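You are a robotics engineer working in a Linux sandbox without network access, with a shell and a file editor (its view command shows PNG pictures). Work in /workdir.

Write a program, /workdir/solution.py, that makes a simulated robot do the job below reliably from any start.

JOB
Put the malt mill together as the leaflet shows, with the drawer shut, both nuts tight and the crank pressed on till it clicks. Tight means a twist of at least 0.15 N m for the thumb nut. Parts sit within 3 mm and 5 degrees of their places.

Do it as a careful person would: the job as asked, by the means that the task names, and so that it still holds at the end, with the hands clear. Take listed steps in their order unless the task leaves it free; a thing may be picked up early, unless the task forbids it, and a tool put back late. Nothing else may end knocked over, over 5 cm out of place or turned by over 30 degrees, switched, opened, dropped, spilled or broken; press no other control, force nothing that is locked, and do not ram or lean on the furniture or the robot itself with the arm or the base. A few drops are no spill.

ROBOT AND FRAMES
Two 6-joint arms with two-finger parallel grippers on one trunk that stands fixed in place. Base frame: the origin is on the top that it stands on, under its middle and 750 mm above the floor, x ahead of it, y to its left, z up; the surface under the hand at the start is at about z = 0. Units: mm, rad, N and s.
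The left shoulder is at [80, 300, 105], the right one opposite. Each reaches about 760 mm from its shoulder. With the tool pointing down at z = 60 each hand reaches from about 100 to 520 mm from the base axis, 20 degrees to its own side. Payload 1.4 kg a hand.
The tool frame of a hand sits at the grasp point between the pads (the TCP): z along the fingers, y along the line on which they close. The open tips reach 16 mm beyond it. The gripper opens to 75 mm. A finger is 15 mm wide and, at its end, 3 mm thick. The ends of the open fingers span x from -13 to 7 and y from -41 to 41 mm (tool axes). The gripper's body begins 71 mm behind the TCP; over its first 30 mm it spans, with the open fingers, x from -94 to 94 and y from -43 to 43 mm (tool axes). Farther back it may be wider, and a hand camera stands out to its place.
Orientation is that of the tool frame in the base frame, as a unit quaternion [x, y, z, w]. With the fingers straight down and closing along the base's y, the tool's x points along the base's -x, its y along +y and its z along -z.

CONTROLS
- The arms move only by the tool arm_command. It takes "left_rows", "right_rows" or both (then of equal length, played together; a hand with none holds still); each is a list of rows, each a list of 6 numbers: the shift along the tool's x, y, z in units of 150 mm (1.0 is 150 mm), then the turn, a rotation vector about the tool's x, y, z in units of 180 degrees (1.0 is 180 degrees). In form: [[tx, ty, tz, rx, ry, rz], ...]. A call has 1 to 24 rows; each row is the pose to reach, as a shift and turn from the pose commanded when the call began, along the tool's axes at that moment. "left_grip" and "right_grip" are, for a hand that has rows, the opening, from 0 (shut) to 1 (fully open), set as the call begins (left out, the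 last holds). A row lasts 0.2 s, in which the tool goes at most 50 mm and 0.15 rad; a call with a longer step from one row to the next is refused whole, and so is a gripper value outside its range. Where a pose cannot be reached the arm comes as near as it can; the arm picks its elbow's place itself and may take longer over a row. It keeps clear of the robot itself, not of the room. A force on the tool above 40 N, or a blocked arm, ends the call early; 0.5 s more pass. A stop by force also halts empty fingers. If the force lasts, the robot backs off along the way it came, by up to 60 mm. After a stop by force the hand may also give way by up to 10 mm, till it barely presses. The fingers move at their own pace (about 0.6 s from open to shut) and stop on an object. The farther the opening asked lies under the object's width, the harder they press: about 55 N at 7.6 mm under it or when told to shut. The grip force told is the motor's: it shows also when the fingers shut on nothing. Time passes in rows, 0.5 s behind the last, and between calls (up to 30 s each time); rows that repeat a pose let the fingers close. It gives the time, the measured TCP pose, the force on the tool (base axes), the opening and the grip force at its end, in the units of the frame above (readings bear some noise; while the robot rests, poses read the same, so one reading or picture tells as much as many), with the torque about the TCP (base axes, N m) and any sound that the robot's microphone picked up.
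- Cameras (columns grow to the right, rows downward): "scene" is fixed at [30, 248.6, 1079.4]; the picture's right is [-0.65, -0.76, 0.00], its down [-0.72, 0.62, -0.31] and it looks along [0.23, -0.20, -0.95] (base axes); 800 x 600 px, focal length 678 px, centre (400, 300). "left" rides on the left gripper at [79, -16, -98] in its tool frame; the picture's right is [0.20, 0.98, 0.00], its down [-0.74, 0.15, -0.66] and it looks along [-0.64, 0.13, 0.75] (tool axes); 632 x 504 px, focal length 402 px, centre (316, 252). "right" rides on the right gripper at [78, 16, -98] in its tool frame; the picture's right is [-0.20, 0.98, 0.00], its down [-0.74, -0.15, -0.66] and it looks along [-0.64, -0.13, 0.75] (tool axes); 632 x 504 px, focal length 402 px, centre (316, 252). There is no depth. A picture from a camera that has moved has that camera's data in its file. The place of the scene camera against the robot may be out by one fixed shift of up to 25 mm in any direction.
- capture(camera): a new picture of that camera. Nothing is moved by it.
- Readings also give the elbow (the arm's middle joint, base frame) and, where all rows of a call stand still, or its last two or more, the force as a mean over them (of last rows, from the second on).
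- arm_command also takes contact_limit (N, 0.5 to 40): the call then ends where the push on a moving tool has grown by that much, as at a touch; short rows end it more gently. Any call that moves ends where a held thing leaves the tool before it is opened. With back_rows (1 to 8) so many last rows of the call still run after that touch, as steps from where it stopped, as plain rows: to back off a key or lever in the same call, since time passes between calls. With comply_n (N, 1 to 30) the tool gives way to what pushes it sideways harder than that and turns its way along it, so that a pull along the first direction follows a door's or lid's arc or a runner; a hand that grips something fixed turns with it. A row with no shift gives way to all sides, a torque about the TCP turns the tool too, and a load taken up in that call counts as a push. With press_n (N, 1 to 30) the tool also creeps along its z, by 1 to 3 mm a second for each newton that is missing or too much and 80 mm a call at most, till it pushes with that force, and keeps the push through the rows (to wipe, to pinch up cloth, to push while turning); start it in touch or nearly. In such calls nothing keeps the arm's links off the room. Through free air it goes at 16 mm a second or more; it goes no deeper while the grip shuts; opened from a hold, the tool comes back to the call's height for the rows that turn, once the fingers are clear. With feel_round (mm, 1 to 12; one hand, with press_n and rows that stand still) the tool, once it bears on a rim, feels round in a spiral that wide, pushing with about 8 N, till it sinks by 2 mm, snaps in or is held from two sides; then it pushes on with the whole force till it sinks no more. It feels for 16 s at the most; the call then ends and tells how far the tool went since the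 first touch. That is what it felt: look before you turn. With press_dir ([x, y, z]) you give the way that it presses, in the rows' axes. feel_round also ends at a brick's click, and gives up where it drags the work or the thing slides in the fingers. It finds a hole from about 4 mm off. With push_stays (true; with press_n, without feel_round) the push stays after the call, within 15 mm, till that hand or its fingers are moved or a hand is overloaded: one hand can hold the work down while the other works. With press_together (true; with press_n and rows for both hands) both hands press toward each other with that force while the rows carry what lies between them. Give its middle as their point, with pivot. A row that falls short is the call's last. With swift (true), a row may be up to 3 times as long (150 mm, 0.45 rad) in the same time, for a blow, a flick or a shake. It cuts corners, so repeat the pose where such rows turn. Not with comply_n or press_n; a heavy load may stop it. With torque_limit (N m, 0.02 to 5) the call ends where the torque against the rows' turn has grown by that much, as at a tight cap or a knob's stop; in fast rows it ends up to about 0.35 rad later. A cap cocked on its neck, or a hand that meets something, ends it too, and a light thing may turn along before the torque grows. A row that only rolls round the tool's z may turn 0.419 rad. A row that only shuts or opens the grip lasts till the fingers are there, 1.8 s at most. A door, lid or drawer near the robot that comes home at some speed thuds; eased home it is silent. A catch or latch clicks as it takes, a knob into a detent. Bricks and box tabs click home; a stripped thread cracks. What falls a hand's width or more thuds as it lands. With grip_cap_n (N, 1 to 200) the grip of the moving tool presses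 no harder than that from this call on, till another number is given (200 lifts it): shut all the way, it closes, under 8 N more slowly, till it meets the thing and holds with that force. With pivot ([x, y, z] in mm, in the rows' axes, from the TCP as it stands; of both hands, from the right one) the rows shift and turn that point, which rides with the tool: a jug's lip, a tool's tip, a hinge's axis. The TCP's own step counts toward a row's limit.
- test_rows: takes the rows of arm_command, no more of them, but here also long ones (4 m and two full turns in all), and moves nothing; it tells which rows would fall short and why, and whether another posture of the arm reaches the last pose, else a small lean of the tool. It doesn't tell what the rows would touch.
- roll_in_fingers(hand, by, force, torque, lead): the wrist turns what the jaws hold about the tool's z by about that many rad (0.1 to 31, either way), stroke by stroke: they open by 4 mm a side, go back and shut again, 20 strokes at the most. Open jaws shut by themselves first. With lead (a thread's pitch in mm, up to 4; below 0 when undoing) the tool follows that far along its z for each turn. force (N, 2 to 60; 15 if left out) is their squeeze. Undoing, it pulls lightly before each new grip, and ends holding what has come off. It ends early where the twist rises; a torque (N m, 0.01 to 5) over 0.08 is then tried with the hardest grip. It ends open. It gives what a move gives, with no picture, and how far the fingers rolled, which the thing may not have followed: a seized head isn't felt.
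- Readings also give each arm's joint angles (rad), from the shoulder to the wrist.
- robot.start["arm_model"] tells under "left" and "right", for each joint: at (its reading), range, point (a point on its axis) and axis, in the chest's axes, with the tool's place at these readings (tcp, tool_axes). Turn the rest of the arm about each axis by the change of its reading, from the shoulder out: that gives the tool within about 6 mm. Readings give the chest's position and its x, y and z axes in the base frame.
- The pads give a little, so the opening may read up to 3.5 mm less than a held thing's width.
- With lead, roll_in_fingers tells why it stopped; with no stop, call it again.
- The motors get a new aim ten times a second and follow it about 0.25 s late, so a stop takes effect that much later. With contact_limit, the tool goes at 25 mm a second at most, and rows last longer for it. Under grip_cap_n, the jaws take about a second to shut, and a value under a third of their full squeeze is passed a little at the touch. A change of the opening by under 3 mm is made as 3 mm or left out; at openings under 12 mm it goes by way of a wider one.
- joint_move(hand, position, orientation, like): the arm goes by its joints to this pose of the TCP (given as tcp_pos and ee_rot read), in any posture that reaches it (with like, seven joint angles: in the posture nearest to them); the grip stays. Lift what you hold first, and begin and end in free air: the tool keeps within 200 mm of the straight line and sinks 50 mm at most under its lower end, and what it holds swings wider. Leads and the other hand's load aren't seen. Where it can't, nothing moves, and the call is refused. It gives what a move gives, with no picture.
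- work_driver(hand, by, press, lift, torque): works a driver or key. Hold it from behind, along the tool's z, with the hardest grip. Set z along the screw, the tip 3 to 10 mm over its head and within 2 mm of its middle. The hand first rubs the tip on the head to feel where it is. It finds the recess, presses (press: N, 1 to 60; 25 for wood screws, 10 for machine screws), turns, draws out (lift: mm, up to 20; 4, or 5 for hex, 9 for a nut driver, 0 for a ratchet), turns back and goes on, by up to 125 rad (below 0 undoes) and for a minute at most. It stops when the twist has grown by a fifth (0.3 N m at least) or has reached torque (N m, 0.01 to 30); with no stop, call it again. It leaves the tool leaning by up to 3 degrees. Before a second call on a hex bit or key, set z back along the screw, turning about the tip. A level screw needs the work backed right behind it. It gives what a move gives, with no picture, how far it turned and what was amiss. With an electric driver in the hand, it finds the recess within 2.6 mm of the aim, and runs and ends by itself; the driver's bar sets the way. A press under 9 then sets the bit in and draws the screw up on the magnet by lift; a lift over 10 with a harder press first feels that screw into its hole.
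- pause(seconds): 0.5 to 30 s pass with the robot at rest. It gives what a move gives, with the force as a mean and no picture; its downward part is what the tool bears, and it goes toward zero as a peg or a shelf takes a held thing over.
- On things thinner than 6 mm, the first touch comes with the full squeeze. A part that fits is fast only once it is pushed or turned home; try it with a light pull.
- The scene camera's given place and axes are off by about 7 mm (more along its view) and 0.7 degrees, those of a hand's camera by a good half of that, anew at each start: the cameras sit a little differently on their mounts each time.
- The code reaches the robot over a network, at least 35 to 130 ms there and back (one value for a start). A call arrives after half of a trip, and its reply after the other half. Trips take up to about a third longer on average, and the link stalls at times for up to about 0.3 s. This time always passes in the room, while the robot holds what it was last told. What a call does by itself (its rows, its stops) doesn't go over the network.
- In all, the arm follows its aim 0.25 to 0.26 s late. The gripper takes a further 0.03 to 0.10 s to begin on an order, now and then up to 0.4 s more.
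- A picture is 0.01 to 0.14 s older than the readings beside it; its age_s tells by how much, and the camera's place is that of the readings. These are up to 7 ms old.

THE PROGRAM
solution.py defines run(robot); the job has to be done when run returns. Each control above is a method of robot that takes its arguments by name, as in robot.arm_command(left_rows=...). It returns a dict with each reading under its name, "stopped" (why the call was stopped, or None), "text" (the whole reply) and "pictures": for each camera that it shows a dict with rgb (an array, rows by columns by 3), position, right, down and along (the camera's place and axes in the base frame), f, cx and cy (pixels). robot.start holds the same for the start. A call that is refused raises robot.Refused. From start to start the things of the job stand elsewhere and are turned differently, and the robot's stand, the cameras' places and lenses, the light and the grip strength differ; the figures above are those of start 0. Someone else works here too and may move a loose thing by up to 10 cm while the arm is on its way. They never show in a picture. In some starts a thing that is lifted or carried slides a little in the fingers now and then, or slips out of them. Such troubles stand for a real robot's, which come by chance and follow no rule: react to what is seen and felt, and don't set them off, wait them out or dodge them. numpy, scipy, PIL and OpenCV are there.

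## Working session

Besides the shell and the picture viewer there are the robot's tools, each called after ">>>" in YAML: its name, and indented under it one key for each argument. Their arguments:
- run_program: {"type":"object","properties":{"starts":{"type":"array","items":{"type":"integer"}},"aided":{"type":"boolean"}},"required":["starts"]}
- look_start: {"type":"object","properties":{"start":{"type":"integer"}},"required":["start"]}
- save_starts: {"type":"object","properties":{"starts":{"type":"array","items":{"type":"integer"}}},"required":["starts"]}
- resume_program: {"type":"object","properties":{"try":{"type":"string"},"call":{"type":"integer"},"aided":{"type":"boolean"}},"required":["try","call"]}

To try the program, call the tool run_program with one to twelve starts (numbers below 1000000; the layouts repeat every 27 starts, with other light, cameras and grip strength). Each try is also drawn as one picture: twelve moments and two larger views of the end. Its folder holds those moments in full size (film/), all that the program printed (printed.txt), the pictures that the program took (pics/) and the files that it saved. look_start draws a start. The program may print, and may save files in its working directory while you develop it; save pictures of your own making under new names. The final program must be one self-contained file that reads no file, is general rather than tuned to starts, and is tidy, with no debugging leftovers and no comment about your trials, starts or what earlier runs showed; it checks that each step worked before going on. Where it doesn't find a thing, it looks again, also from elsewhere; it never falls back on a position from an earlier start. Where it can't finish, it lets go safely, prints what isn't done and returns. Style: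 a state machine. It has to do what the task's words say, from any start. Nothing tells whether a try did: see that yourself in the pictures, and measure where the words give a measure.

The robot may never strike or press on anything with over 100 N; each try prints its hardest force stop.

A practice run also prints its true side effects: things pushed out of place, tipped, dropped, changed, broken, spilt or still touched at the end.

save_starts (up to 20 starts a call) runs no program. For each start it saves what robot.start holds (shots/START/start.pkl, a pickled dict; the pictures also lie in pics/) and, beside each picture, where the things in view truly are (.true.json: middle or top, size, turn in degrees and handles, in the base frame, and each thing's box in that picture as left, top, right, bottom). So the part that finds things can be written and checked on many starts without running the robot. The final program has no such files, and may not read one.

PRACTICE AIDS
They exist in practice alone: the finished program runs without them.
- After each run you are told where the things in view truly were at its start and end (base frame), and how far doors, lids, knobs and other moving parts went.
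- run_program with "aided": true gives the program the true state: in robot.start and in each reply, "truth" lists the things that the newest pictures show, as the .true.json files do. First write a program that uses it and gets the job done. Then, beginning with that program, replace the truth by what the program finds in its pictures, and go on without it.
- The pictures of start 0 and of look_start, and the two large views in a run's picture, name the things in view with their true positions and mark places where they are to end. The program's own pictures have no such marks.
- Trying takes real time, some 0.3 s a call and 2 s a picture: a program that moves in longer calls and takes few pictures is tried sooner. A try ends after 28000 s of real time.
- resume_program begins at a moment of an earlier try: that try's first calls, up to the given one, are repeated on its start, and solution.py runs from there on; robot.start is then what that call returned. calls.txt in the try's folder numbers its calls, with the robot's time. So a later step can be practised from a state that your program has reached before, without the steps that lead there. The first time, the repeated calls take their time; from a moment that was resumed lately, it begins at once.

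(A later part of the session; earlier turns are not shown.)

```bash
cd /workdir; ls; wc -l src/*.py
```

```text
__pycache__
build.sh
comb
dev
m0.png
m1.png
m_044_start13.png
m_044_start7.png
pics
runs
shots
solution.py
src
start0
tab.py
   181 src/10_geometry.py
   255 src/20_shapes.py
   169 src/30_belief.py
   293 src/40_vision.py
   280 src/50_motion.py
   415 src/60_world.py
   253 src/70_grasps.py
    75 src/75_floor.py
   401 src/80_skills.py
   279 src/90_job.py
     1 src/dev_0.py
    16 src/dev_a.py
    23 src/dev_b.py
    17 src/dev_c.py
    13 src/dev_d.py
    16 src/dev_h.py
   106 src/dev_hooks.py
     7 src/dev_survey.py
  2800 total
```

```bash
cd /workdir; cat src/90_job.py
```

```text
# ------------------------------------------------------------------------------------------ job

DRAWER_HOME, CRANK_HOME = pose((0, -9.7, 7.9)), pose((91.8, -SLOT_Y, AXLE_Z))
ROLLS = about(X, np.arange(-2, 3) * PI / 12)
TURNS = np.arange(-12, 12) * PI / 12


class Task:
    """One step of the leaflet: any one of the `parts` goes into the seat, by the skill `feed`, and is then made fast.

    It counts as seated `within` so many mm and degrees.
    """

    def __init__(self, label, parts, seat, feed, fasten=None, within=(2.8, 4.5)):
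        self.label, self.parts, self.seat, self.feed, self.fasten, self.within = label, parts, seat, feed, fasten, within
        self.part, self.fed, self.fast, self.done, self.effort = None, False, False, False, 0

    def misfit(self):
        """The nearest of the seat's poses, and how far the part is from it in mm and rad, leaving out turns that do not matter."""
        local, homes = inv(self.seat.base.pose) @ self.part.pose, self.seat.poses
        axes = [X] if self.part.shape is CRANK else [X, Y, Z] if self.part.shape.spin is None else [self.part.shape.spin]
        home = homes[gap(homes, local)[1].argmin()]
        return home, norm((local - home)[:3, 3]), max(norm((local - home)[:3, :3] @ axis) for axis in axes)


class Job(Worker):
    """The state machine: each state is a method that returns the next one."""
    PATIENCE = 90     # the effort spent on one task: a state counts 1, a setback 8

    def __init__(self, robot):
        super().__init__(robot)
        self.tasks = self.list_tasks()
        self.task, self.move, self.stand, self.stood_for = self.tasks[0], None, None, None
        self.misses = 0      # how often the present grasp has been tried at the seat
        self.state = self.look_round

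    def list_tasks(self):
        frame, (drive, short) = self.frame, self.rollers
        return [
            Task("the drawer", [self.drawer],
                 Seat(frame, DRAWER_HOME, -122 * Y, [45, 55, 65], detours=inv(DRAWER_HOME) @ drawer_at_mouth(*DRAWER_ENTRY[0])),
                 self.enter_drawer, self.shut_drawer, (2.4, 4.5)),
            *(Task("the " + roller.name, [roller], Seat(frame, pose((0, y, AXLE_Z)) @ turns[:, None] @ ROLLS, 46 * Z, [0, 6, 11, 15, 18, 21]),
                   self.insert, within=(6, 8))      # a roller that is not home hangs far higher
              for roller, y, turns in ((drive, -SLOT_Y, HALF_TURN[:1]), (short, SLOT_Y, HALF_TURN))),
            *(Task("a bearing cap", self.caps, Seat(frame, pose((x, 0, CHEEK_TOP)) @ HALF_TURN, 26 * Z, [0, 3, 6, 9]), self.insert)
              for x in (-STUD_X, STUD_X)),
            *(Task("a thumb nut", self.nuts, Seat(frame, pose((x, 0, 152.2)) @ about(Z, TURNS), 14 * Z, [4.5], lean=50 * DEG),
                   functools.partial(self.insert, threaded=True), self.screw, (2, 8)) for x in (-STUD_X, STUD_X)),
            Task("the crank", [self.crank], Seat(drive, pose(92.3 * X) @ about(X, TURNS), 20 * X, [3], np.abs(TURNS)), self.press_on),
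            Task("the hopper", [self.hopper], Seat(frame, pose(LEDGE_Z * Z) @ HALF_TURN, 82 * Z, [0, 4]), self.insert),
            Task("the lid", [self.lid], Seat(self.hopper, pose(143 * Z) @ QUARTER_TURNS, 19 * Z, [0, 2]), self.insert)]

    def run(self):
        while self.state:
            if TRACE: dev_state(self)
            self.task.effort += 1
            try:
                self.state = self.state()
            except Exception as setback:
                if TRACE and not isinstance(setback, Setback): __import__('traceback').print_exc(file=sys.stdout)
                print(f"{self.task.label}: {setback}")
                self.task.effort += 8
                self.state = self.choose
            if self.task.effort > self.PATIENCE and self.state in (self.choose, self.fasten) and not self.task.done:
                self.state = self.give_up

    @property
    def holder(self):
        return next((hand for hand in self.hands if hand.load), None)

    # ---- states

    def look_round(self):
        self.survey()
        return self.choose

    def choose(self):
        """Works out, from what is known, what is to be done next."""
        if not self.explored:
            return self.look_round
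        task = next((task for task in self.tasks if not task.done), None)
        if not task and self.task is not self.tasks[0]:
            self.task = self.tasks[0]      # the drawer may have crept out meanwhile
            self.drawer.doubt(spread((0.3, 2, 0.3), 0.3 * DEG))
            return self.check
        if not task:
            return self.finish
        self.task = task
        if not self.frame.known:
            self.relocate(self.frame)
        if self.holder:
            return self.carry
        if task.fed:
            return self.check
        task.parts = [part for part in task.parts if part not in self.fitted]
        for part in task.parts:
            if not part.known:
                self.relocate(part)
        if task in self.tasks[:2] and self.stood_for is not task:
            return self.stand_frame
        return self.fetch

    def stand_frame(self):
        """Slides the frame to where the drawer can be put in, and then to where the rest of the work is within reach."""
        slides = Slides(self.obstacles(self.mill), self.frame.pose)
        if self.stand is None:
            work = self.work_stand(slides)
            self.stand = slides.stands[self.drawer_stand(slides, work) if self.task is self.tasks[0] else work]
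            if TRACE: print('   stand', self.stand[:2, 3], log(self.stand)[5] / DEG, 'from', self.frame.pose[:2, 3], log(self.frame.pose)[5] / DEG)
        far, turn = gap(self.frame.pose, self.stand)
        path = slides.path(slides.nearest(self.stand))
        move, count = self.best_haul(path) if far > 12 or turn > 7 * DEG else (NO_MOVE, 0)
        if TRACE and count: print('   haul', move.hand.name, '%.1f' % move.cost, move.grasp[:3, 3], lean(self.frame.pose @ move.grasp), count, len(path))
        if count:
            self.drag(move, path[:count])
        else:
            self.stand, self.stood_for = None, self.task
        return self.choose

    def fetch(self):
        """Picks up a part, with a grasp that takes it to its seat or else to a stopover."""
        task = self.task
        for thing in (*task.parts, task.seat.base):
            if thing.shape.spin is X:
                thing.relabel(about(X, np.arctan2(-thing.pose[2, 1], thing.pose[2, 2])))
        move, part = min(((plan(self.hands, part, task.seat), part) for part in task.parts), key=lambda option: option[0].cost)
        for thing in task.parts if move.cost > 2 * REGRASP_COST else []:
            option = cheapest([plan(self.hands, thing, stopovers(self.hands, thing, self.rests(thing), task.seat)),
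                               *(plan_handover(hand, thing, task.seat) for hand in self.hands)])
            if option.cost < min(move.cost, NO_WAY):
                move, part = option, thing
        if not move.hand:
            self.miss(task.parts[task.effort % len(task.parts)])
        if TRACE: print('   fetch', part.name, '%.1f' % move.cost, move.hand.name, move.grasp[:3, 3], 'lean', lean(part.pose @ move.grasp), 'stopover' if move.cost > 6 else move.short)
        task.part, self.misses = part, 0
        seated = part.rides_on(self.frame)
        self.pick(move, part)
        self.lift(move.hand, -task.seat.length * task.seat.way_in if seated else LIFT * Z)
        return self.carry

    def carry(self):
        """Takes what is held to its seat; if that cannot be done well, passes it to the other hand or puts it down to be taken anew."""
        hand, thing, seat = self.holder, self.holder.load, self.task.seat
        self.move = plan_held(hand, seat) if self.misses < 2 else NO_MOVE
        if self.move.cost > 2 * REGRASP_COST:
            rests = stopovers(self.hands, thing, self.rests(thing), seat)
            stopover = plan_held(hand, rests)
            passing = handover(thing, [Move(0, hand, hand.pinch, inv(thing.local), None, 0)] * (self.misses < 2), seat)
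            if TRACE: print('   regrasp %.1f stopover %.1f passing %.1f' % (self.move.cost, stopover.cost, passing.cost), *([stopover.home[:3, 3], stopover.home[2, :3]] if stopover.hand else []))
            if passing.cost < min(stopover.cost, self.move.cost):
                self.misses += 1
                self.pass_over(passing)
                self.misses = 0
                return self.carry
            if stopover.cost < self.move.cost:
                self.set_down(stopover, rests)
                return self.choose
        if np.isinf(self.move.cost):
            raise Setback("no place is found to put it down")
        self.misses += 1
        self.hover(self.move, seat)
        return self.feed

    def feed(self):
        task, move, seat, part = self.task, self.move, self.task.seat, self.task.part
        try:
            task.feed(move, seat)
        except Setback:
            if move.hand.load:
                move.hand.relax()
                left = (seat.along(move.home, seat.length) - part.pose)[:3, 3] @ seat.way_in
                self.lift(move.hand, left * seat.way_in)
            raise
        task.fed, task.fast = True, not task.fasten
        self.release(move.hand, self.frame, spread(0.7, DEG))
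        if task.fasten:
            self.look(move.hand.other, self.frame, part)
            return self.fasten
        if part is self.crank:
            part.put(CRANK_HOME, spread(1.5, np.array([10, 1.5, 1.5]) * DEG), self.frame)
        else:
            part.put(move.home, spread(1.5, 1.5 * DEG), seat.base)
        return self.check

    def fasten(self):
        self.task.effort += 3
        self.task.fasten(self.task.part, self.task.misfit()[0])
        self.task.fast = True
        return self.check

    def check(self):
        """Measures the part on the mill, from as many places as it takes to be sure."""
        task, part, sights = self.task, self.task.part, []
        task.done, self.fitted = False, [thing for thing in self.fitted if thing is not part]
        for k, hand in enumerate(3 * sorted(self.hands, key=lambda hand: norm(hand.pose[:3, 3] - part.middle))):
            if k >= 2:
                self.park(hand.other)
            if part in (self.look(hand, self.frame, part) if k < 2 else self.observe(hand, [self.frame, part], part.middle, away_from=sights)):
                sights.append(unit(part.middle - hand.camera.pose[:3, 3]))
            home, far, turn = task.misfit()
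            if k and sights and far < 0.7 * task.within[0] and turn < 0.7 * task.within[1] * DEG and np.trace(self.belief.cov(part.seen_from(self.frame)[1])[:3, :3]) < 1.5:
                break
        if not sights:
            task.fed = False
            self.relocate(part)
        home, far, turn = task.misfit()
        if TRACE: print('   check', k, len(sights), log(inv(task.seat.base.pose @ home) @ part.pose) * np.repeat([1, 57.3], 3))
        if far < task.seat.length + 10:
            part.attach(self.frame)
        if far > task.within[0] or turn > task.within[1] * DEG or not task.fast:
            aside = norm(np.cross((task.seat.base.pose @ home - part.pose)[:3, 3], task.seat.way_in))
            task.fed = bool(task.fasten) and aside < 5 and far < 0.7 * task.seat.length and turn < 15 * DEG
            if task.fed:
                return self.fasten
            raise Setback(f"it sits {far:.0f} mm and {turn / DEG:.0f} degrees off")
        if part.shape.spin is X:
            part.put(home, spread(0.4, 0.3 * DEG), self.frame)
        task.fed = task.done = True
        self.fitted.append(part)
        return self.choose

    def give_up(self):
        """Puts down what is held and clears the hands."""
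        with contextlib.suppress(Setback):
            if self.holder:
                seat = Seat(None, self.rests(self.holder.load), 25 * Z)
                move = plan_held(self.holder, seat)
                if np.isfinite(move.cost):
                    self.set_down(move, seat)
        return self.finish

    def finish(self):
        for hand in self.hands:
            with contextlib.suppress(Setback):
                self.park(hand)
        left = [task.label for task in self.tasks if not task.done]
        print("Not done: " + ", ".join(left) + "." if left else "The mill is put together.")

    # ---- where the frame is to stand

    def work_stand(self, slides):
        """The arm beside the rollers works best with the frame's length across its reach and the crank's end ahead."""
        side = np.sign(self.rollers[0].pose[1, 3]) if self.rollers[0].known else -1
        out = slides.stands[:, :2, 3] - LINK_ENDS[0, :2] * (1, side)
        askew = np.arccos(np.clip((unit(out) * (slides.stands @ about(Z, -side * 80 * DEG))[:, :2, 0]).sum(1), -1, 1))
        return np.argmin(((norm(out) - 320) / 60) ** 2 + (askew / (15 * DEG)) ** 2 + (15 / np.maximum(slides.room, 1)) ** 2
                         + (np.maximum(190 - slides.stands[:, 0, 3], 0) / 30) ** 2 + slides.costs / 600)

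    def drawer_stand(self, slides, work):
        """A stand, little off the way to the stand `work`, with room and reach for the drawer before its mouth."""
        room = np.minimum(slides.floor.room_round(slides.stands, (-75, 85), (-205, -60)), slides.room - 5)
        costs = np.where(room > 4, (slides.costs + slides.costs_from(work)) / 150 + 8 / np.maximum(room, 4), np.inf)
        best = np.inf, None
        for _ in range(50):
            k = costs.argmin()
            if costs[k] + 3.5 > best[0] or np.isinf(costs[k]):
                break
            with self.frame.supposed(slides.stands[k]):
                cost = costs[k] + min(plan(self.hands, self.drawer, self.task.seat).cost, 12)
                with self.drawer.supposed(self.task.seat.along(DRAWER_HOME, 55)):
                    cost += plan(self.hands, self.drawer, Seat(self.frame, DRAWER_HOME, -55 * Y), POKES).cost
            best = min(best, (cost, k), key=lambda option: option[0])
            far, turn = gap(slides.stands[np.isfinite(costs)], slides.stands[k])
            costs[np.nonzero(np.isfinite(costs))[0][(far < 45) & (turn < 15 * DEG)]] = np.inf
        if best[1] is None:
            raise Setback("there is no room for it before the frame")
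        return best[1]

    # ---- what some parts need beyond that

    def shut_drawer(self, drawer, home):
        self.push(drawer, home, -Y, 12)


def run(robot):
    Job(robot).run()
```

```bash
cd /workdir; cat src/80_skills.py
```

```text
# --------------------------------------------------------------------------------------- skills

FRAME_FRICTION = 14
WEIGHTS = {DRIVE_ROLLER: 5.4, SHORT_ROLLER: 5.1, HOPPER: 3}
PITCH, NUT_TORQUE = 1.0, 0.25
DRAWER_ENTRY = [(4, -6, 4, 1), (4, 7, 4, 1), (-4, 7, -1, 1), (-5, 9, -2.5, 0.5), (-5, 13, -3, 0), (-4, 20, -2, 0), (1.4, 30, 1, 0)]


def drawer_at_mouth(side_gap, depth, top_gap, skew):
    """The drawer's pose on the frame, given by how an upper back corner stands in the mouth and how far that corner leads."""
    return pose((71.5 - side_gap, depth - 60, 60.4 - top_gap), skew * np.array([-12, 0, 8]) * DEG) @ pose((-70.1, -54.3, -51.1))


class Worker(World):
    """The world, and the skills that change it."""

    def survey(self):
        views = []
        with self.wary(UNEXPLORED):
            for hand in self.hands:
                self.rise(hand)
            for hand in self.hands:
                self.park(hand)
            for hand in self.hands:
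                own = self.tour(hand, TABLE_SPOTS[TABLE_SPOTS[:, 1] * hand.side > -130], 11)
                self.park(hand)
                self.learn_mount(own[::2])
                views += own
        self.make_out(views)

    def make_out(self, views):
        """Finds the things in the views, the large ones first, which calibrate the arms for the small ones."""
        for view in views:
            view.place()
            view.overlook([])
        if not self.first_sight(views):
            raise Setback("the frame is not found")
        self.calibrate(views, [self.frame], ((0.6, 0.45), (0.45, 0.4), (0.3, 0.4), (0.25, 0.35)))
        self.face_frame(views)
        self.find(self.leaflet, views, (520, -250), (720, 250))
        large = [self.drawer, self.lid, self.hopper]
        for thing in large:
            self.find(thing, views)
        for board, side in zip(self.boards, (-1, 1)):
            self.find(board, views, (200, 275 * side - 175), (450, 275 * side + 175))
        self.calibrate(views, large + self.boards, ((0.3, 0.35), (0.15, 0.3)))
        self.explored = True
        for thing in (*large, *self.rollers, self.crank, *self.caps, *self.nuts):
            if not thing.known and not self.find(thing, views):
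                with contextlib.suppress(Setback):
                    self.relocate(thing)

    def neighbours(self, thing, point):
        """The other things that come near the point."""
        return [other for other in self.things if other.known and not other.rides_on(thing) and other is not self.leaflet
                and other.shape.heights(apply(inv(other.pose), point)[None]).min() < 50]

    def pick(self, move, thing):
        hand, pinch = move.hand, move.pinch
        if not hand.other.load:
            self.park(hand.other)
        hand.grip(pinch.wide)
        hand.travel(hand.model.solve(thing.pose @ move.grasp @ back(APPROACH)))
        for distance in (15, 0):
            tool = thing.pose @ move.grasp
            seen = self.look(hand, *self.neighbours(thing, tool[:3, 3]) * (distance > 0), thing)
            if not hand.other.load and (thing not in seen if distance and not thing.confirmed else thing.denied):
                hand.withdraw(hand.pose, APPROACH - 15 - 2 * distance)
                self.miss(thing)
            tool = thing.pose @ move.grasp
            if np.isinf(pick_costs(hand, thing, pinch, tool[None], need=0)[0]):
                hand.withdraw(hand.pose, APPROACH - 15 - 2 * distance)
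                raise Setback(f"the {thing.name} has to be taken another way")
            hand.line(tool @ back(distance), 10)
        arrived = (inv(hand.pose) @ tool)[2, 3] < 5
        if arrived:
            hand.settle(tool, 0.8, 2)
            if thing is self.frame:      # it does not give way to the first finger, which must come gently
                hand.grip(0, 25)
            hand.grip(0)
        if not arrived or not max(pinch.width - 4.5, 0.4 * pinch.width) < hand.opening < pinch.width + 2:
            hand.relax()
            hand.grip(pinch.wide)
            hand.withdraw(hand.pose, APPROACH)
            thing.doubt(NUDGED)
            raise Setback(f"the fingers missed the {thing.name}")
        to_thing = adjoint(inv(inv(hand.pose) @ thing.pose))
        thing.attach(hand.model, to_thing @ spread((0.4, 1.5, 0.4), np.array([2.5, 1.5, 2.5]) * DEG) @ to_thing.T)
        hand.load, hand.pinch, hand.other.load, thing.confirmed = thing, pinch, None, False

    def pass_over(self, passing):
        giver, thing = passing.giving.hand, passing.giving.hand.load
        self.park(giver.other)
        giver.travel(giver.model.solve(passing.place @ inv(thing.local)))
        self.pick(passing.taking, thing)
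        giver.model.burden, giver.other.model.burden = 0, giver.model.burden
        giver.grip(giver.pinch.wide)
        giver.withdraw(giver.pose, APPROACH)
        self.look(giver.other, thing)

    def lift(self, hand, shift):
        top, hand.model.burden = pose(shift) @ hand.pose, WEIGHTS.get(hand.load.shape, 1.5)
        hand.line(top, 8)
        hand.settle(top, 4, 2)
        self.look(hand, hand.load)

    def guide(self, hand, goal, way, step=4.0, give=np.inf, most=np.inf):
        """Takes the tool along `way` to the pose `goal` in short steps, making up for the lag after each.

        It stops where it trails by `give` mm or pushes with `most` N, and returns how far it is short of the goal.
        With a `give`, it also yields to the sides.
        """
        hand.spring = np.zeros(6)
        for _ in range(60):
            left = (goal[:3, 3] - hand.pose[:3, 3]) @ way
            if TRACE and (VERBOSE or left < 0.4 or hand.lag @ way > give): print('      left %.1f' % left, 'off', hand.pose[:3, 3] - goal[:3, 3] + left * way, '%.1f' % (gap(goal, hand.pose)[1] / DEG), 'lag', hand.lag, 'F', hand.force.round())
            if left < 0.4 or hand.lag @ way > give or -hand.force @ way > most:
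                break
            if np.isfinite(give):
                hand.spring = hand.spring * 3.5 / max(norm(np.cross(hand.lag, way)), 3.5)
            aim = pose(-way * max(left - step, 0)) @ goal
            if not hand.line(between(pose(way * min(left, step)) @ hand.pose, aim, 0.6)):
                break
        return (goal[:3, 3] - hand.pose[:3, 3]) @ way

    def hover(self, move, seat):
        """Brings the load to the outer end of the seat's way, and lines it up by what both cameras see."""
        hand, thing = move.hand, move.hand.load
        things = list(dict.fromkeys([self.frame, seat.base, thing]))

        def tool(distance):
            return seat.along(move.home, distance) @ inv(thing.local)

        self.park(hand.other)
        outside = hand.model.solve(tool(seat.length + np.array([15, 10, 5, 0])))
        hand.travel(outside[np.argmax(joint_room(outside) > 0)])
        seen = self.look(hand, *things)
        spot = seat.along(move.home, seat.length)[:3, 3]
        sight = unit(spot - hand.camera.pose[:3, 3])
        sights = [unit(sight - k * (sight @ seat.way_in) * seat.way_in) for k in range(3)]      # the second look is to be from the side
        for _ in range(2):
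            seen += self.observe(hand.other, things, spot, [hand.model.solve(tool(move.short))], sights)
            if all(thing in seen for thing in things):
                break
            sights.append(unit(spot - hand.other.camera.pose[:3, 3]))
        if self.frame not in seen:
            self.miss(self.frame)
        hand.line(tool(seat.length), 5)
        for eye in (hand.other, hand):
            self.look(eye, *things)
        hand.settle(tool(seat.length), 1.2)

    def insert(self, move, seat, threaded=False):
        """Feeds the load into the seat; where it catches, it is drawn back a little and aimed anew.

        A `threaded` one is in when it resists being drawn back.
        """
        hand, thing = move.hand, move.hand.load
        way, aside = seat.way_in, np.zeros(3)
        for attempt in range(12 if threaded else 8):
            left = self.guide(hand, pose(aside) @ seat.along(move.home, move.short) @ inv(thing.local), way, give=3 + 3 * norm(way[:2]))
            if not threaded and left < 1.5 + (seat.shorts.max() - move.short) * (attempt > 0):
                return
            hand.relax()
            at_rest = hand.q
            hand.line(pose((-9 if threaded else -3) * way) @ hand.pose, 4)
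            if TRACE and threaded: print('      pull', hand.lag, hand.force.round())
            if threaded and hand.lag @ way < -3.5:
                hand.play(np.tile(at_rest, (2, 1)), np.zeros(6))
                return
            for eye in (hand.other, hand):
                self.look(eye, *dict.fromkeys([self.frame, seat.base, thing]))
            if TRACE: print('    caught', log(inv(seat.along(move.home, move.short + left + 3)) @ thing.pose) * np.repeat([1, 57.3], 3))
            aside = np.cross(way, RANDOM.normal(size=3)) * min(0.2 * attempt, 1.2)
            hand.settle(pose(aside) @ seat.along(move.home, seat.length if threaded else move.short + left + 3) @ inv(thing.local), 1.2)
        raise Setback(f"the {thing.name} does not go in")

    def enter_drawer(self, move, seat):
        """Leads the drawer in by an upper back corner, rests that in the mouth's corner and swings the rest in after it."""
        hand, way = move.hand, seat.way_in
        tools = self.frame.pose @ np.array([drawer_at_mouth(*stage) for stage in DRAWER_ENTRY]) @ inv(self.drawer.local)
        hand.settle(tools[0], 1.2)
        hand.follow(hand.model.solve(tools[1:]), 0.12)
        for _ in range(3):
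            left = (seat.along(move.home, move.short)[:3, 3] - self.drawer.pose[:3, 3]) @ way
            if TRACE: print('      left %.1f' % left, log(inv(seat.along(move.home, move.short + left)) @ self.drawer.pose) * np.repeat([1, 57.3], 3), 'F', hand.force.round())
            if left < 4:
                return
            hand.line(pose(min(left, 10) * way) @ hand.pose, 4)
        if left > 14:
            raise Setback("the drawer does not go in")

    def release(self, hand, onto, noise, retreat=RETREAT):
        thing, tool = hand.load, hand.pose
        hand.relax()
        thing.attach(onto, noise)
        hand.load, hand.model.burden = None, 0
        hand.grip(hand.pinch.loose)
        hand.settle(tool, 1.5, 1)
        hand.withdraw(tool, retreat)

    def rests(self, thing):
        """Poses at which the thing can be put down, on the most open spots: a row for each side that it can lie on."""
        spots = np.array(list(itertools.product(range(140, 461, 10), range(-460, 461, 10), [0.0])))
        reach = norm((thing.shape.corners - thing.shape.pieces[0].mean(0))[:, :2]).max()
        room = Floor(self.obstacles([thing]), over_boards=True).room(spots) - reach
        room[np.abs(self.beyond_boards(spots)) < 0.8 * reach + 5] = -np.inf
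        spots[:, 2] = self.ground(spots)
        worth = np.minimum(room, 45) + 0.4 * np.minimum(room, 130) - 0.08 * np.abs(norm(np.abs(spots[:, :2]) - LINK_ENDS[0, :2]) - 300) - 0.03 * norm(spots - thing.middle)
        chosen = []
        while len(chosen) < 7 and (not chosen or room[worth.argmax()] > 8 and worth.max() > -np.inf):
            chosen.append(spots[worth.argmax()])
            worth[norm(spots - chosen[-1]) < 110] = -np.inf
        lying = np.array([thing.shape.resting(up, np.inf)[0] for up in thing.shape.ups])
        return (pose(chosen)[:, None] @ about(Z, np.arange(24) * PI / 12)).reshape(-1, 4, 4) @ lying[:, None]

    def set_down(self, move, seat):
        hand, thing = move.hand, move.hand.load
        self.park(hand.other)
        hand.travel(hand.model.solve(seat.along(move.home, seat.length) @ inv(thing.local)))
        self.look(hand, *self.neighbours(thing, move.home[:3, 3]), thing)
        self.guide(hand, seat.along(move.home, -4) @ inv(thing.local), -Z, give=2.5)
        self.release(hand, None, spread(1, 2 * DEG), APPROACH)
        thing.local = levelled(thing.pose, max(thing.shape.ups, key=lambda up: thing.pose[2, :3] @ up))
        if not self.look(hand, thing):
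            thing.lose()

    def touch(self, move, thing):
        """Brings the shut fingertips to stand just before the thing."""
        hand, things = move.hand, dict.fromkeys([self.frame, thing])
        hand.grip(0)
        hand.travel(hand.model.solve(thing.pose @ move.grasp @ back(APPROACH)))
        self.look(hand, *things)
        hand.line(thing.pose @ move.grasp @ back(10), 10)
        self.look(hand, *things)
        hand.settle(thing.pose @ move.grasp, 1.5, 3)

    def push(self, thing, home, out, most):
        """Pushes a thing that is part way in its seat on the frame home with the fingertips, with `most` N at the most."""
        seat = Seat(self.frame, home, out * max((thing.local - home)[:3, 3] @ out, 1))
        move = plan(self.hands, thing, seat, POKES)
        if not move.hand:
            raise Setback(f"no hand can push the {thing.name}")
        hand, way = move.hand, seat.way_in
        self.park(hand.other)
        self.touch(move, thing)
        left = self.guide(hand, pose((Poke.STAND_OFF + 8) * way) @ seat.along(home, 0) @ move.grasp, way, 6, most=most)
        hand.relax()
        hand.withdraw(pose(-8 * way) @ hand.pose, 20)
        thing.put(pose(max(left - 8, 0) * out) @ home, spread(1 + 2 * np.abs(out), DEG), self.frame)

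    def back_up(self, hand):
        """Sets the hand's fingertips against the frame's far end, if they can get there.  Returns whether they did."""
        poke = POKES[FRAME][0]
        costs = pick_costs(hand, self.frame, poke, self.frame.pose @ poke.tools) + poke.cost
        for g in np.argsort(costs)[:min(np.isfinite(costs).sum(), 60)]:
            tool = self.frame.pose @ poke.tools[g]
            if hand.clearance(hand.model.solve(tool @ back(np.array([0, APPROACH]))), 0, self.mill).min() > 25:
                self.touch(Move(0, hand, poke, poke.tools[g], None, 0), self.frame)
                way = self.frame.pose[:3, 0]
                self.guide(hand, pose((Poke.STAND_OFF + 4) * way) @ self.frame.pose @ poke.tools[g], way, most=6)
                return True
        return False

    def press_on(self, move, seat):
        """Sets the crank on its shaft and presses ever harder till it clicks, the other hand pressing back on the frame."""
        hand, way, self.sounds = move.hand, seat.way_in, ""
        self.insert(move, seat)
        backed = self.back_up(hand.other)
        start = hand.pose[:3, 3]
        try:
            for _ in range(20):
                push = -hand.force @ way
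                if TRACE: print('      press %.1f %.1f' % (push, hand.other.force @ way), hand.pose[:3, 3] - start, hand.force.round())
                if "snap" in self.sounds or "click" in self.sounds:
                    return
                if push > 36 or (hand.pose[:3, 3] - start) @ way > 30:
                    break
                if backed and hand.other.force @ way < push - 9:
                    hand.other.bear(-4 * way, hand.other.pose[:3, 3] + 16 * hand.other.pose[:3, 2])
                hand.bear(3.5 * way, self.crank.pose[:3, 3])
            raise Setback("the crank does not click")
        finally:
            hand.relax(0.5)
            if backed:
                hand.other.relax()
                hand.other.withdraw(pose(8 * way) @ hand.other.pose, RETREAT)
            hand.relax()

    def best_haul(self, path):
        """The Move that takes the frame farthest along the path, and how many of the path's poses it gets through."""
        best = -np.inf, NO_MOVE, 0
        for hand, pinch in itertools.product(self.hands, PINCHES[FRAME]):
            costs = pick_costs(hand, self.frame, pinch, self.frame.pose @ pinch.tools, need=3) + pinch.cost
            for grasp, cost in zip(pinch.tools[np.isfinite(costs)], costs[np.isfinite(costs)]):
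                strains, q = strain(hand, path[:, None] @ grasp @ back(np.array([0, APPROACH])))
                count = np.isfinite(np.cumsum(strains)).sum()
                if count > 2 and count / 3 - cost > best[0]:
                    count = np.cumprod(hand.clearance(q[:count, 0], pinch.wide, [*self.mill, hand.other]) > 5).sum()
                    gain = count / 3 - cost - 0.2 * strains[:count].max(initial=0)
                    if count > 2 and gain > best[0]:
                        best = gain, Move(cost, hand, pinch, grasp, None, 0), count
        return best[1:]

    def drag(self, move, path):
        """Slides the frame along the path."""
        frame = self.frame
        hand, start = move.hand, frame.pose
        self.pick(move, frame)
        path = path @ inv(start) @ frame.pose
        grasp, more_force, more_twist = inv(frame.local), np.zeros(3), 0
        try:
            for k in range(0, len(path) - 1, 3):
                part = path[k:k + 4]
                shift, turn = (part[-1] - part[0])[:3, 3], log(inv(part[0]) @ part[-1])[5] * Slides.ARM
                force, twist = (FRAME_FRICTION * value / np.hypot(norm(shift), turn) for value in (shift, turn))
                lever = frame.pose[:3, 3] + 65 * Z - hand.pose[:3, 3]      # pushed as if this low, it does not tip
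                torque = (twist * Slides.ARM * Z + np.cross(lever, force + more_force)) / 1000 + more_twist * Z
                moved = hand.exert(part[1:] @ grasp, force + more_force, torque)
                # The frame stays flat, however the tool gives; the lag tells how much more push it takes.
                aim = part[-1] @ grasp
                lag, askew = (aim - hand.pose)[:3, 3], log(aim @ inv(hand.pose))[3:]
                frame.local = inv(hand.pose) @ pose(aim[:3, 3] - lag * (1, 1, 0), -askew * Z) @ pose(-aim[:3, 3]) @ part[-1]
                more_force, more_twist = more_force + 0.25 * lag * (1, 1, 0), more_twist + 3 * askew[2]
                if TRACE: print('      drag lag', lag, askew / DEG, 'F', (force + more_force).round(), torque, 'read', hand.force.round(), hand.torque, '%.1f' % hand.opening, dev_truth(self, frame))
                if not moved or norm(askew) > 9 * DEG or norm(lag) > 25 or lag[2] < -7 or norm(more_force) > 20:
                    raise Setback("the frame does not slide as it should")
        finally:
            if hand.load:
                for _ in range(2):
                    hand.exert((frame.pose @ grasp)[None], np.zeros(3))
                hand.spring = np.zeros(6)
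                frame.local = inv(hand.pose) @ pose(-frame.pose[2, 3] * Z) @ levelled(frame.pose)
                self.release(hand, None, spread(3, 3 * DEG), APPROACH)
                self.leave(frame)
                if not self.look(hand, frame):
                    self.confirm(frame)

    def twist(self, hand, axis, angle, pace=1.3):
        """Turns the tool clockwise round the z of the pose `axis`, bearing down a little.  Returns whether the twist grew tight."""
        shares = np.linspace(0, 1, 13)[1:]
        tools = axis @ pose(np.outer(shares, -Z), np.outer(shares, -angle * Z)) @ inv(axis) @ hand.pose
        return not hand.follow(hand.model.solve(tools), pace, torque_limit=NUT_TORQUE) and "torque" in hand.stopped

    def best_stroke(self, nut, home):
        """The Move that takes a nut, on its way down to `home`, where a long clockwise stroke begins, and that stroke's angle."""
        pinch, step, best = PINCHES[NUT][0], 5 * DEG, (0, NO_MOVE, 0)
        grasps = about(Z, -np.arange(72) * step) @ pinch.tools[np.abs(pinch.tools[:, 0, 1]) > 0.999][:, None]
        tools = home @ pose(np.outer([0, 8], Z)) @ grasps[:, :, None]
        for hand in self.hands:
            costs, q = strain(hand, tools)
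            rows = joint_room(q).min(-1) > 0.07
            costs[~rows] = np.inf
            if rows.any():
                costs[rows] += crowding(hand, q[rows, :1], pinch.wide, [nut], 1.5)
                gains = np.arange(40) - 0.3 * np.cumsum(np.stack([np.roll(costs, -k, 1) for k in range(40)], -1), -1)
                gains[np.isinf(strain(hand, tools @ back(RETREAT))[0])] = -np.inf
                g, start, count = np.unravel_index(gains.argmax(), gains.shape)
                best = max(best, (gains.max(), Move(0, hand, pinch, grasps[g, start], None, 0), count * step), key=lambda option: option[0])
        if best[2] < 45 * DEG:
            raise Setback("no hand can turn the nut")
        return best[1:]

    def screw(self, nut, home):
        """Runs a nut down its stud to `home` on the frame, stroke by stroke, till two strokes running stop at the full twist."""
        move, sweep = self.best_stroke(nut, self.frame.pose @ home)
        hand, width, stops = move.hand, move.pinch.width, 0
        if TRACE: print('   stroke', hand.name, sweep / DEG, lean(move.grasp))

        def axis():
            return self.frame.pose @ pose(max((nut.local - home)[2, 3], 0) * Z) @ home

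        self.park(hand.other)
        hand.grip(move.pinch.wide)
        hand.travel(hand.model.solve(axis() @ move.grasp @ back(RETREAT)))
        self.look(hand, self.frame, nut)
        hand.line(axis() @ move.grasp, 8)
        try:
            for count in range(int(11 * 2 * PI / sweep)):
                if count % 4 == 0:
                    self.look(hand, self.frame, nut)
                    if TRACE: print('      nut', count, (nut.local - home)[:3, 3], [t['centre'][2] for t in self.robot.now if 'nut' in t['name']], hand.force.round())
                hand.settle(axis() @ move.grasp, 2.5, 2)
                hand.grip(0)
                if not width - 4 < hand.opening < width + 2:
                    raise Setback("the fingers missed the nut")
                start = hand.pose
                stops = (stops + 1) * (self.twist(hand, axis(), 30 * DEG, 0.4) if stops else self.twist(hand, axis(), sweep))
                turned = gap(start, hand.pose)[1]
                nut.local = pose(-turned * PITCH / (2 * PI) * Z) @ nut.local
                nut.doubt(spread((0, 0, 0.15), 0))
                if stops == 2:
                    return
                hand.grip(move.pinch.wide - 4)
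                hand.follow(hand.model.solve(axis() @ about(Z, np.linspace(-turned, 0, 13)[1:]) @ move.grasp), 1.3)
            raise Setback("the nut does not come tight")
        finally:
            hand.grip(move.pinch.wide)
            hand.follow([hand.raised(hand.q, 25)], 0.3)
```

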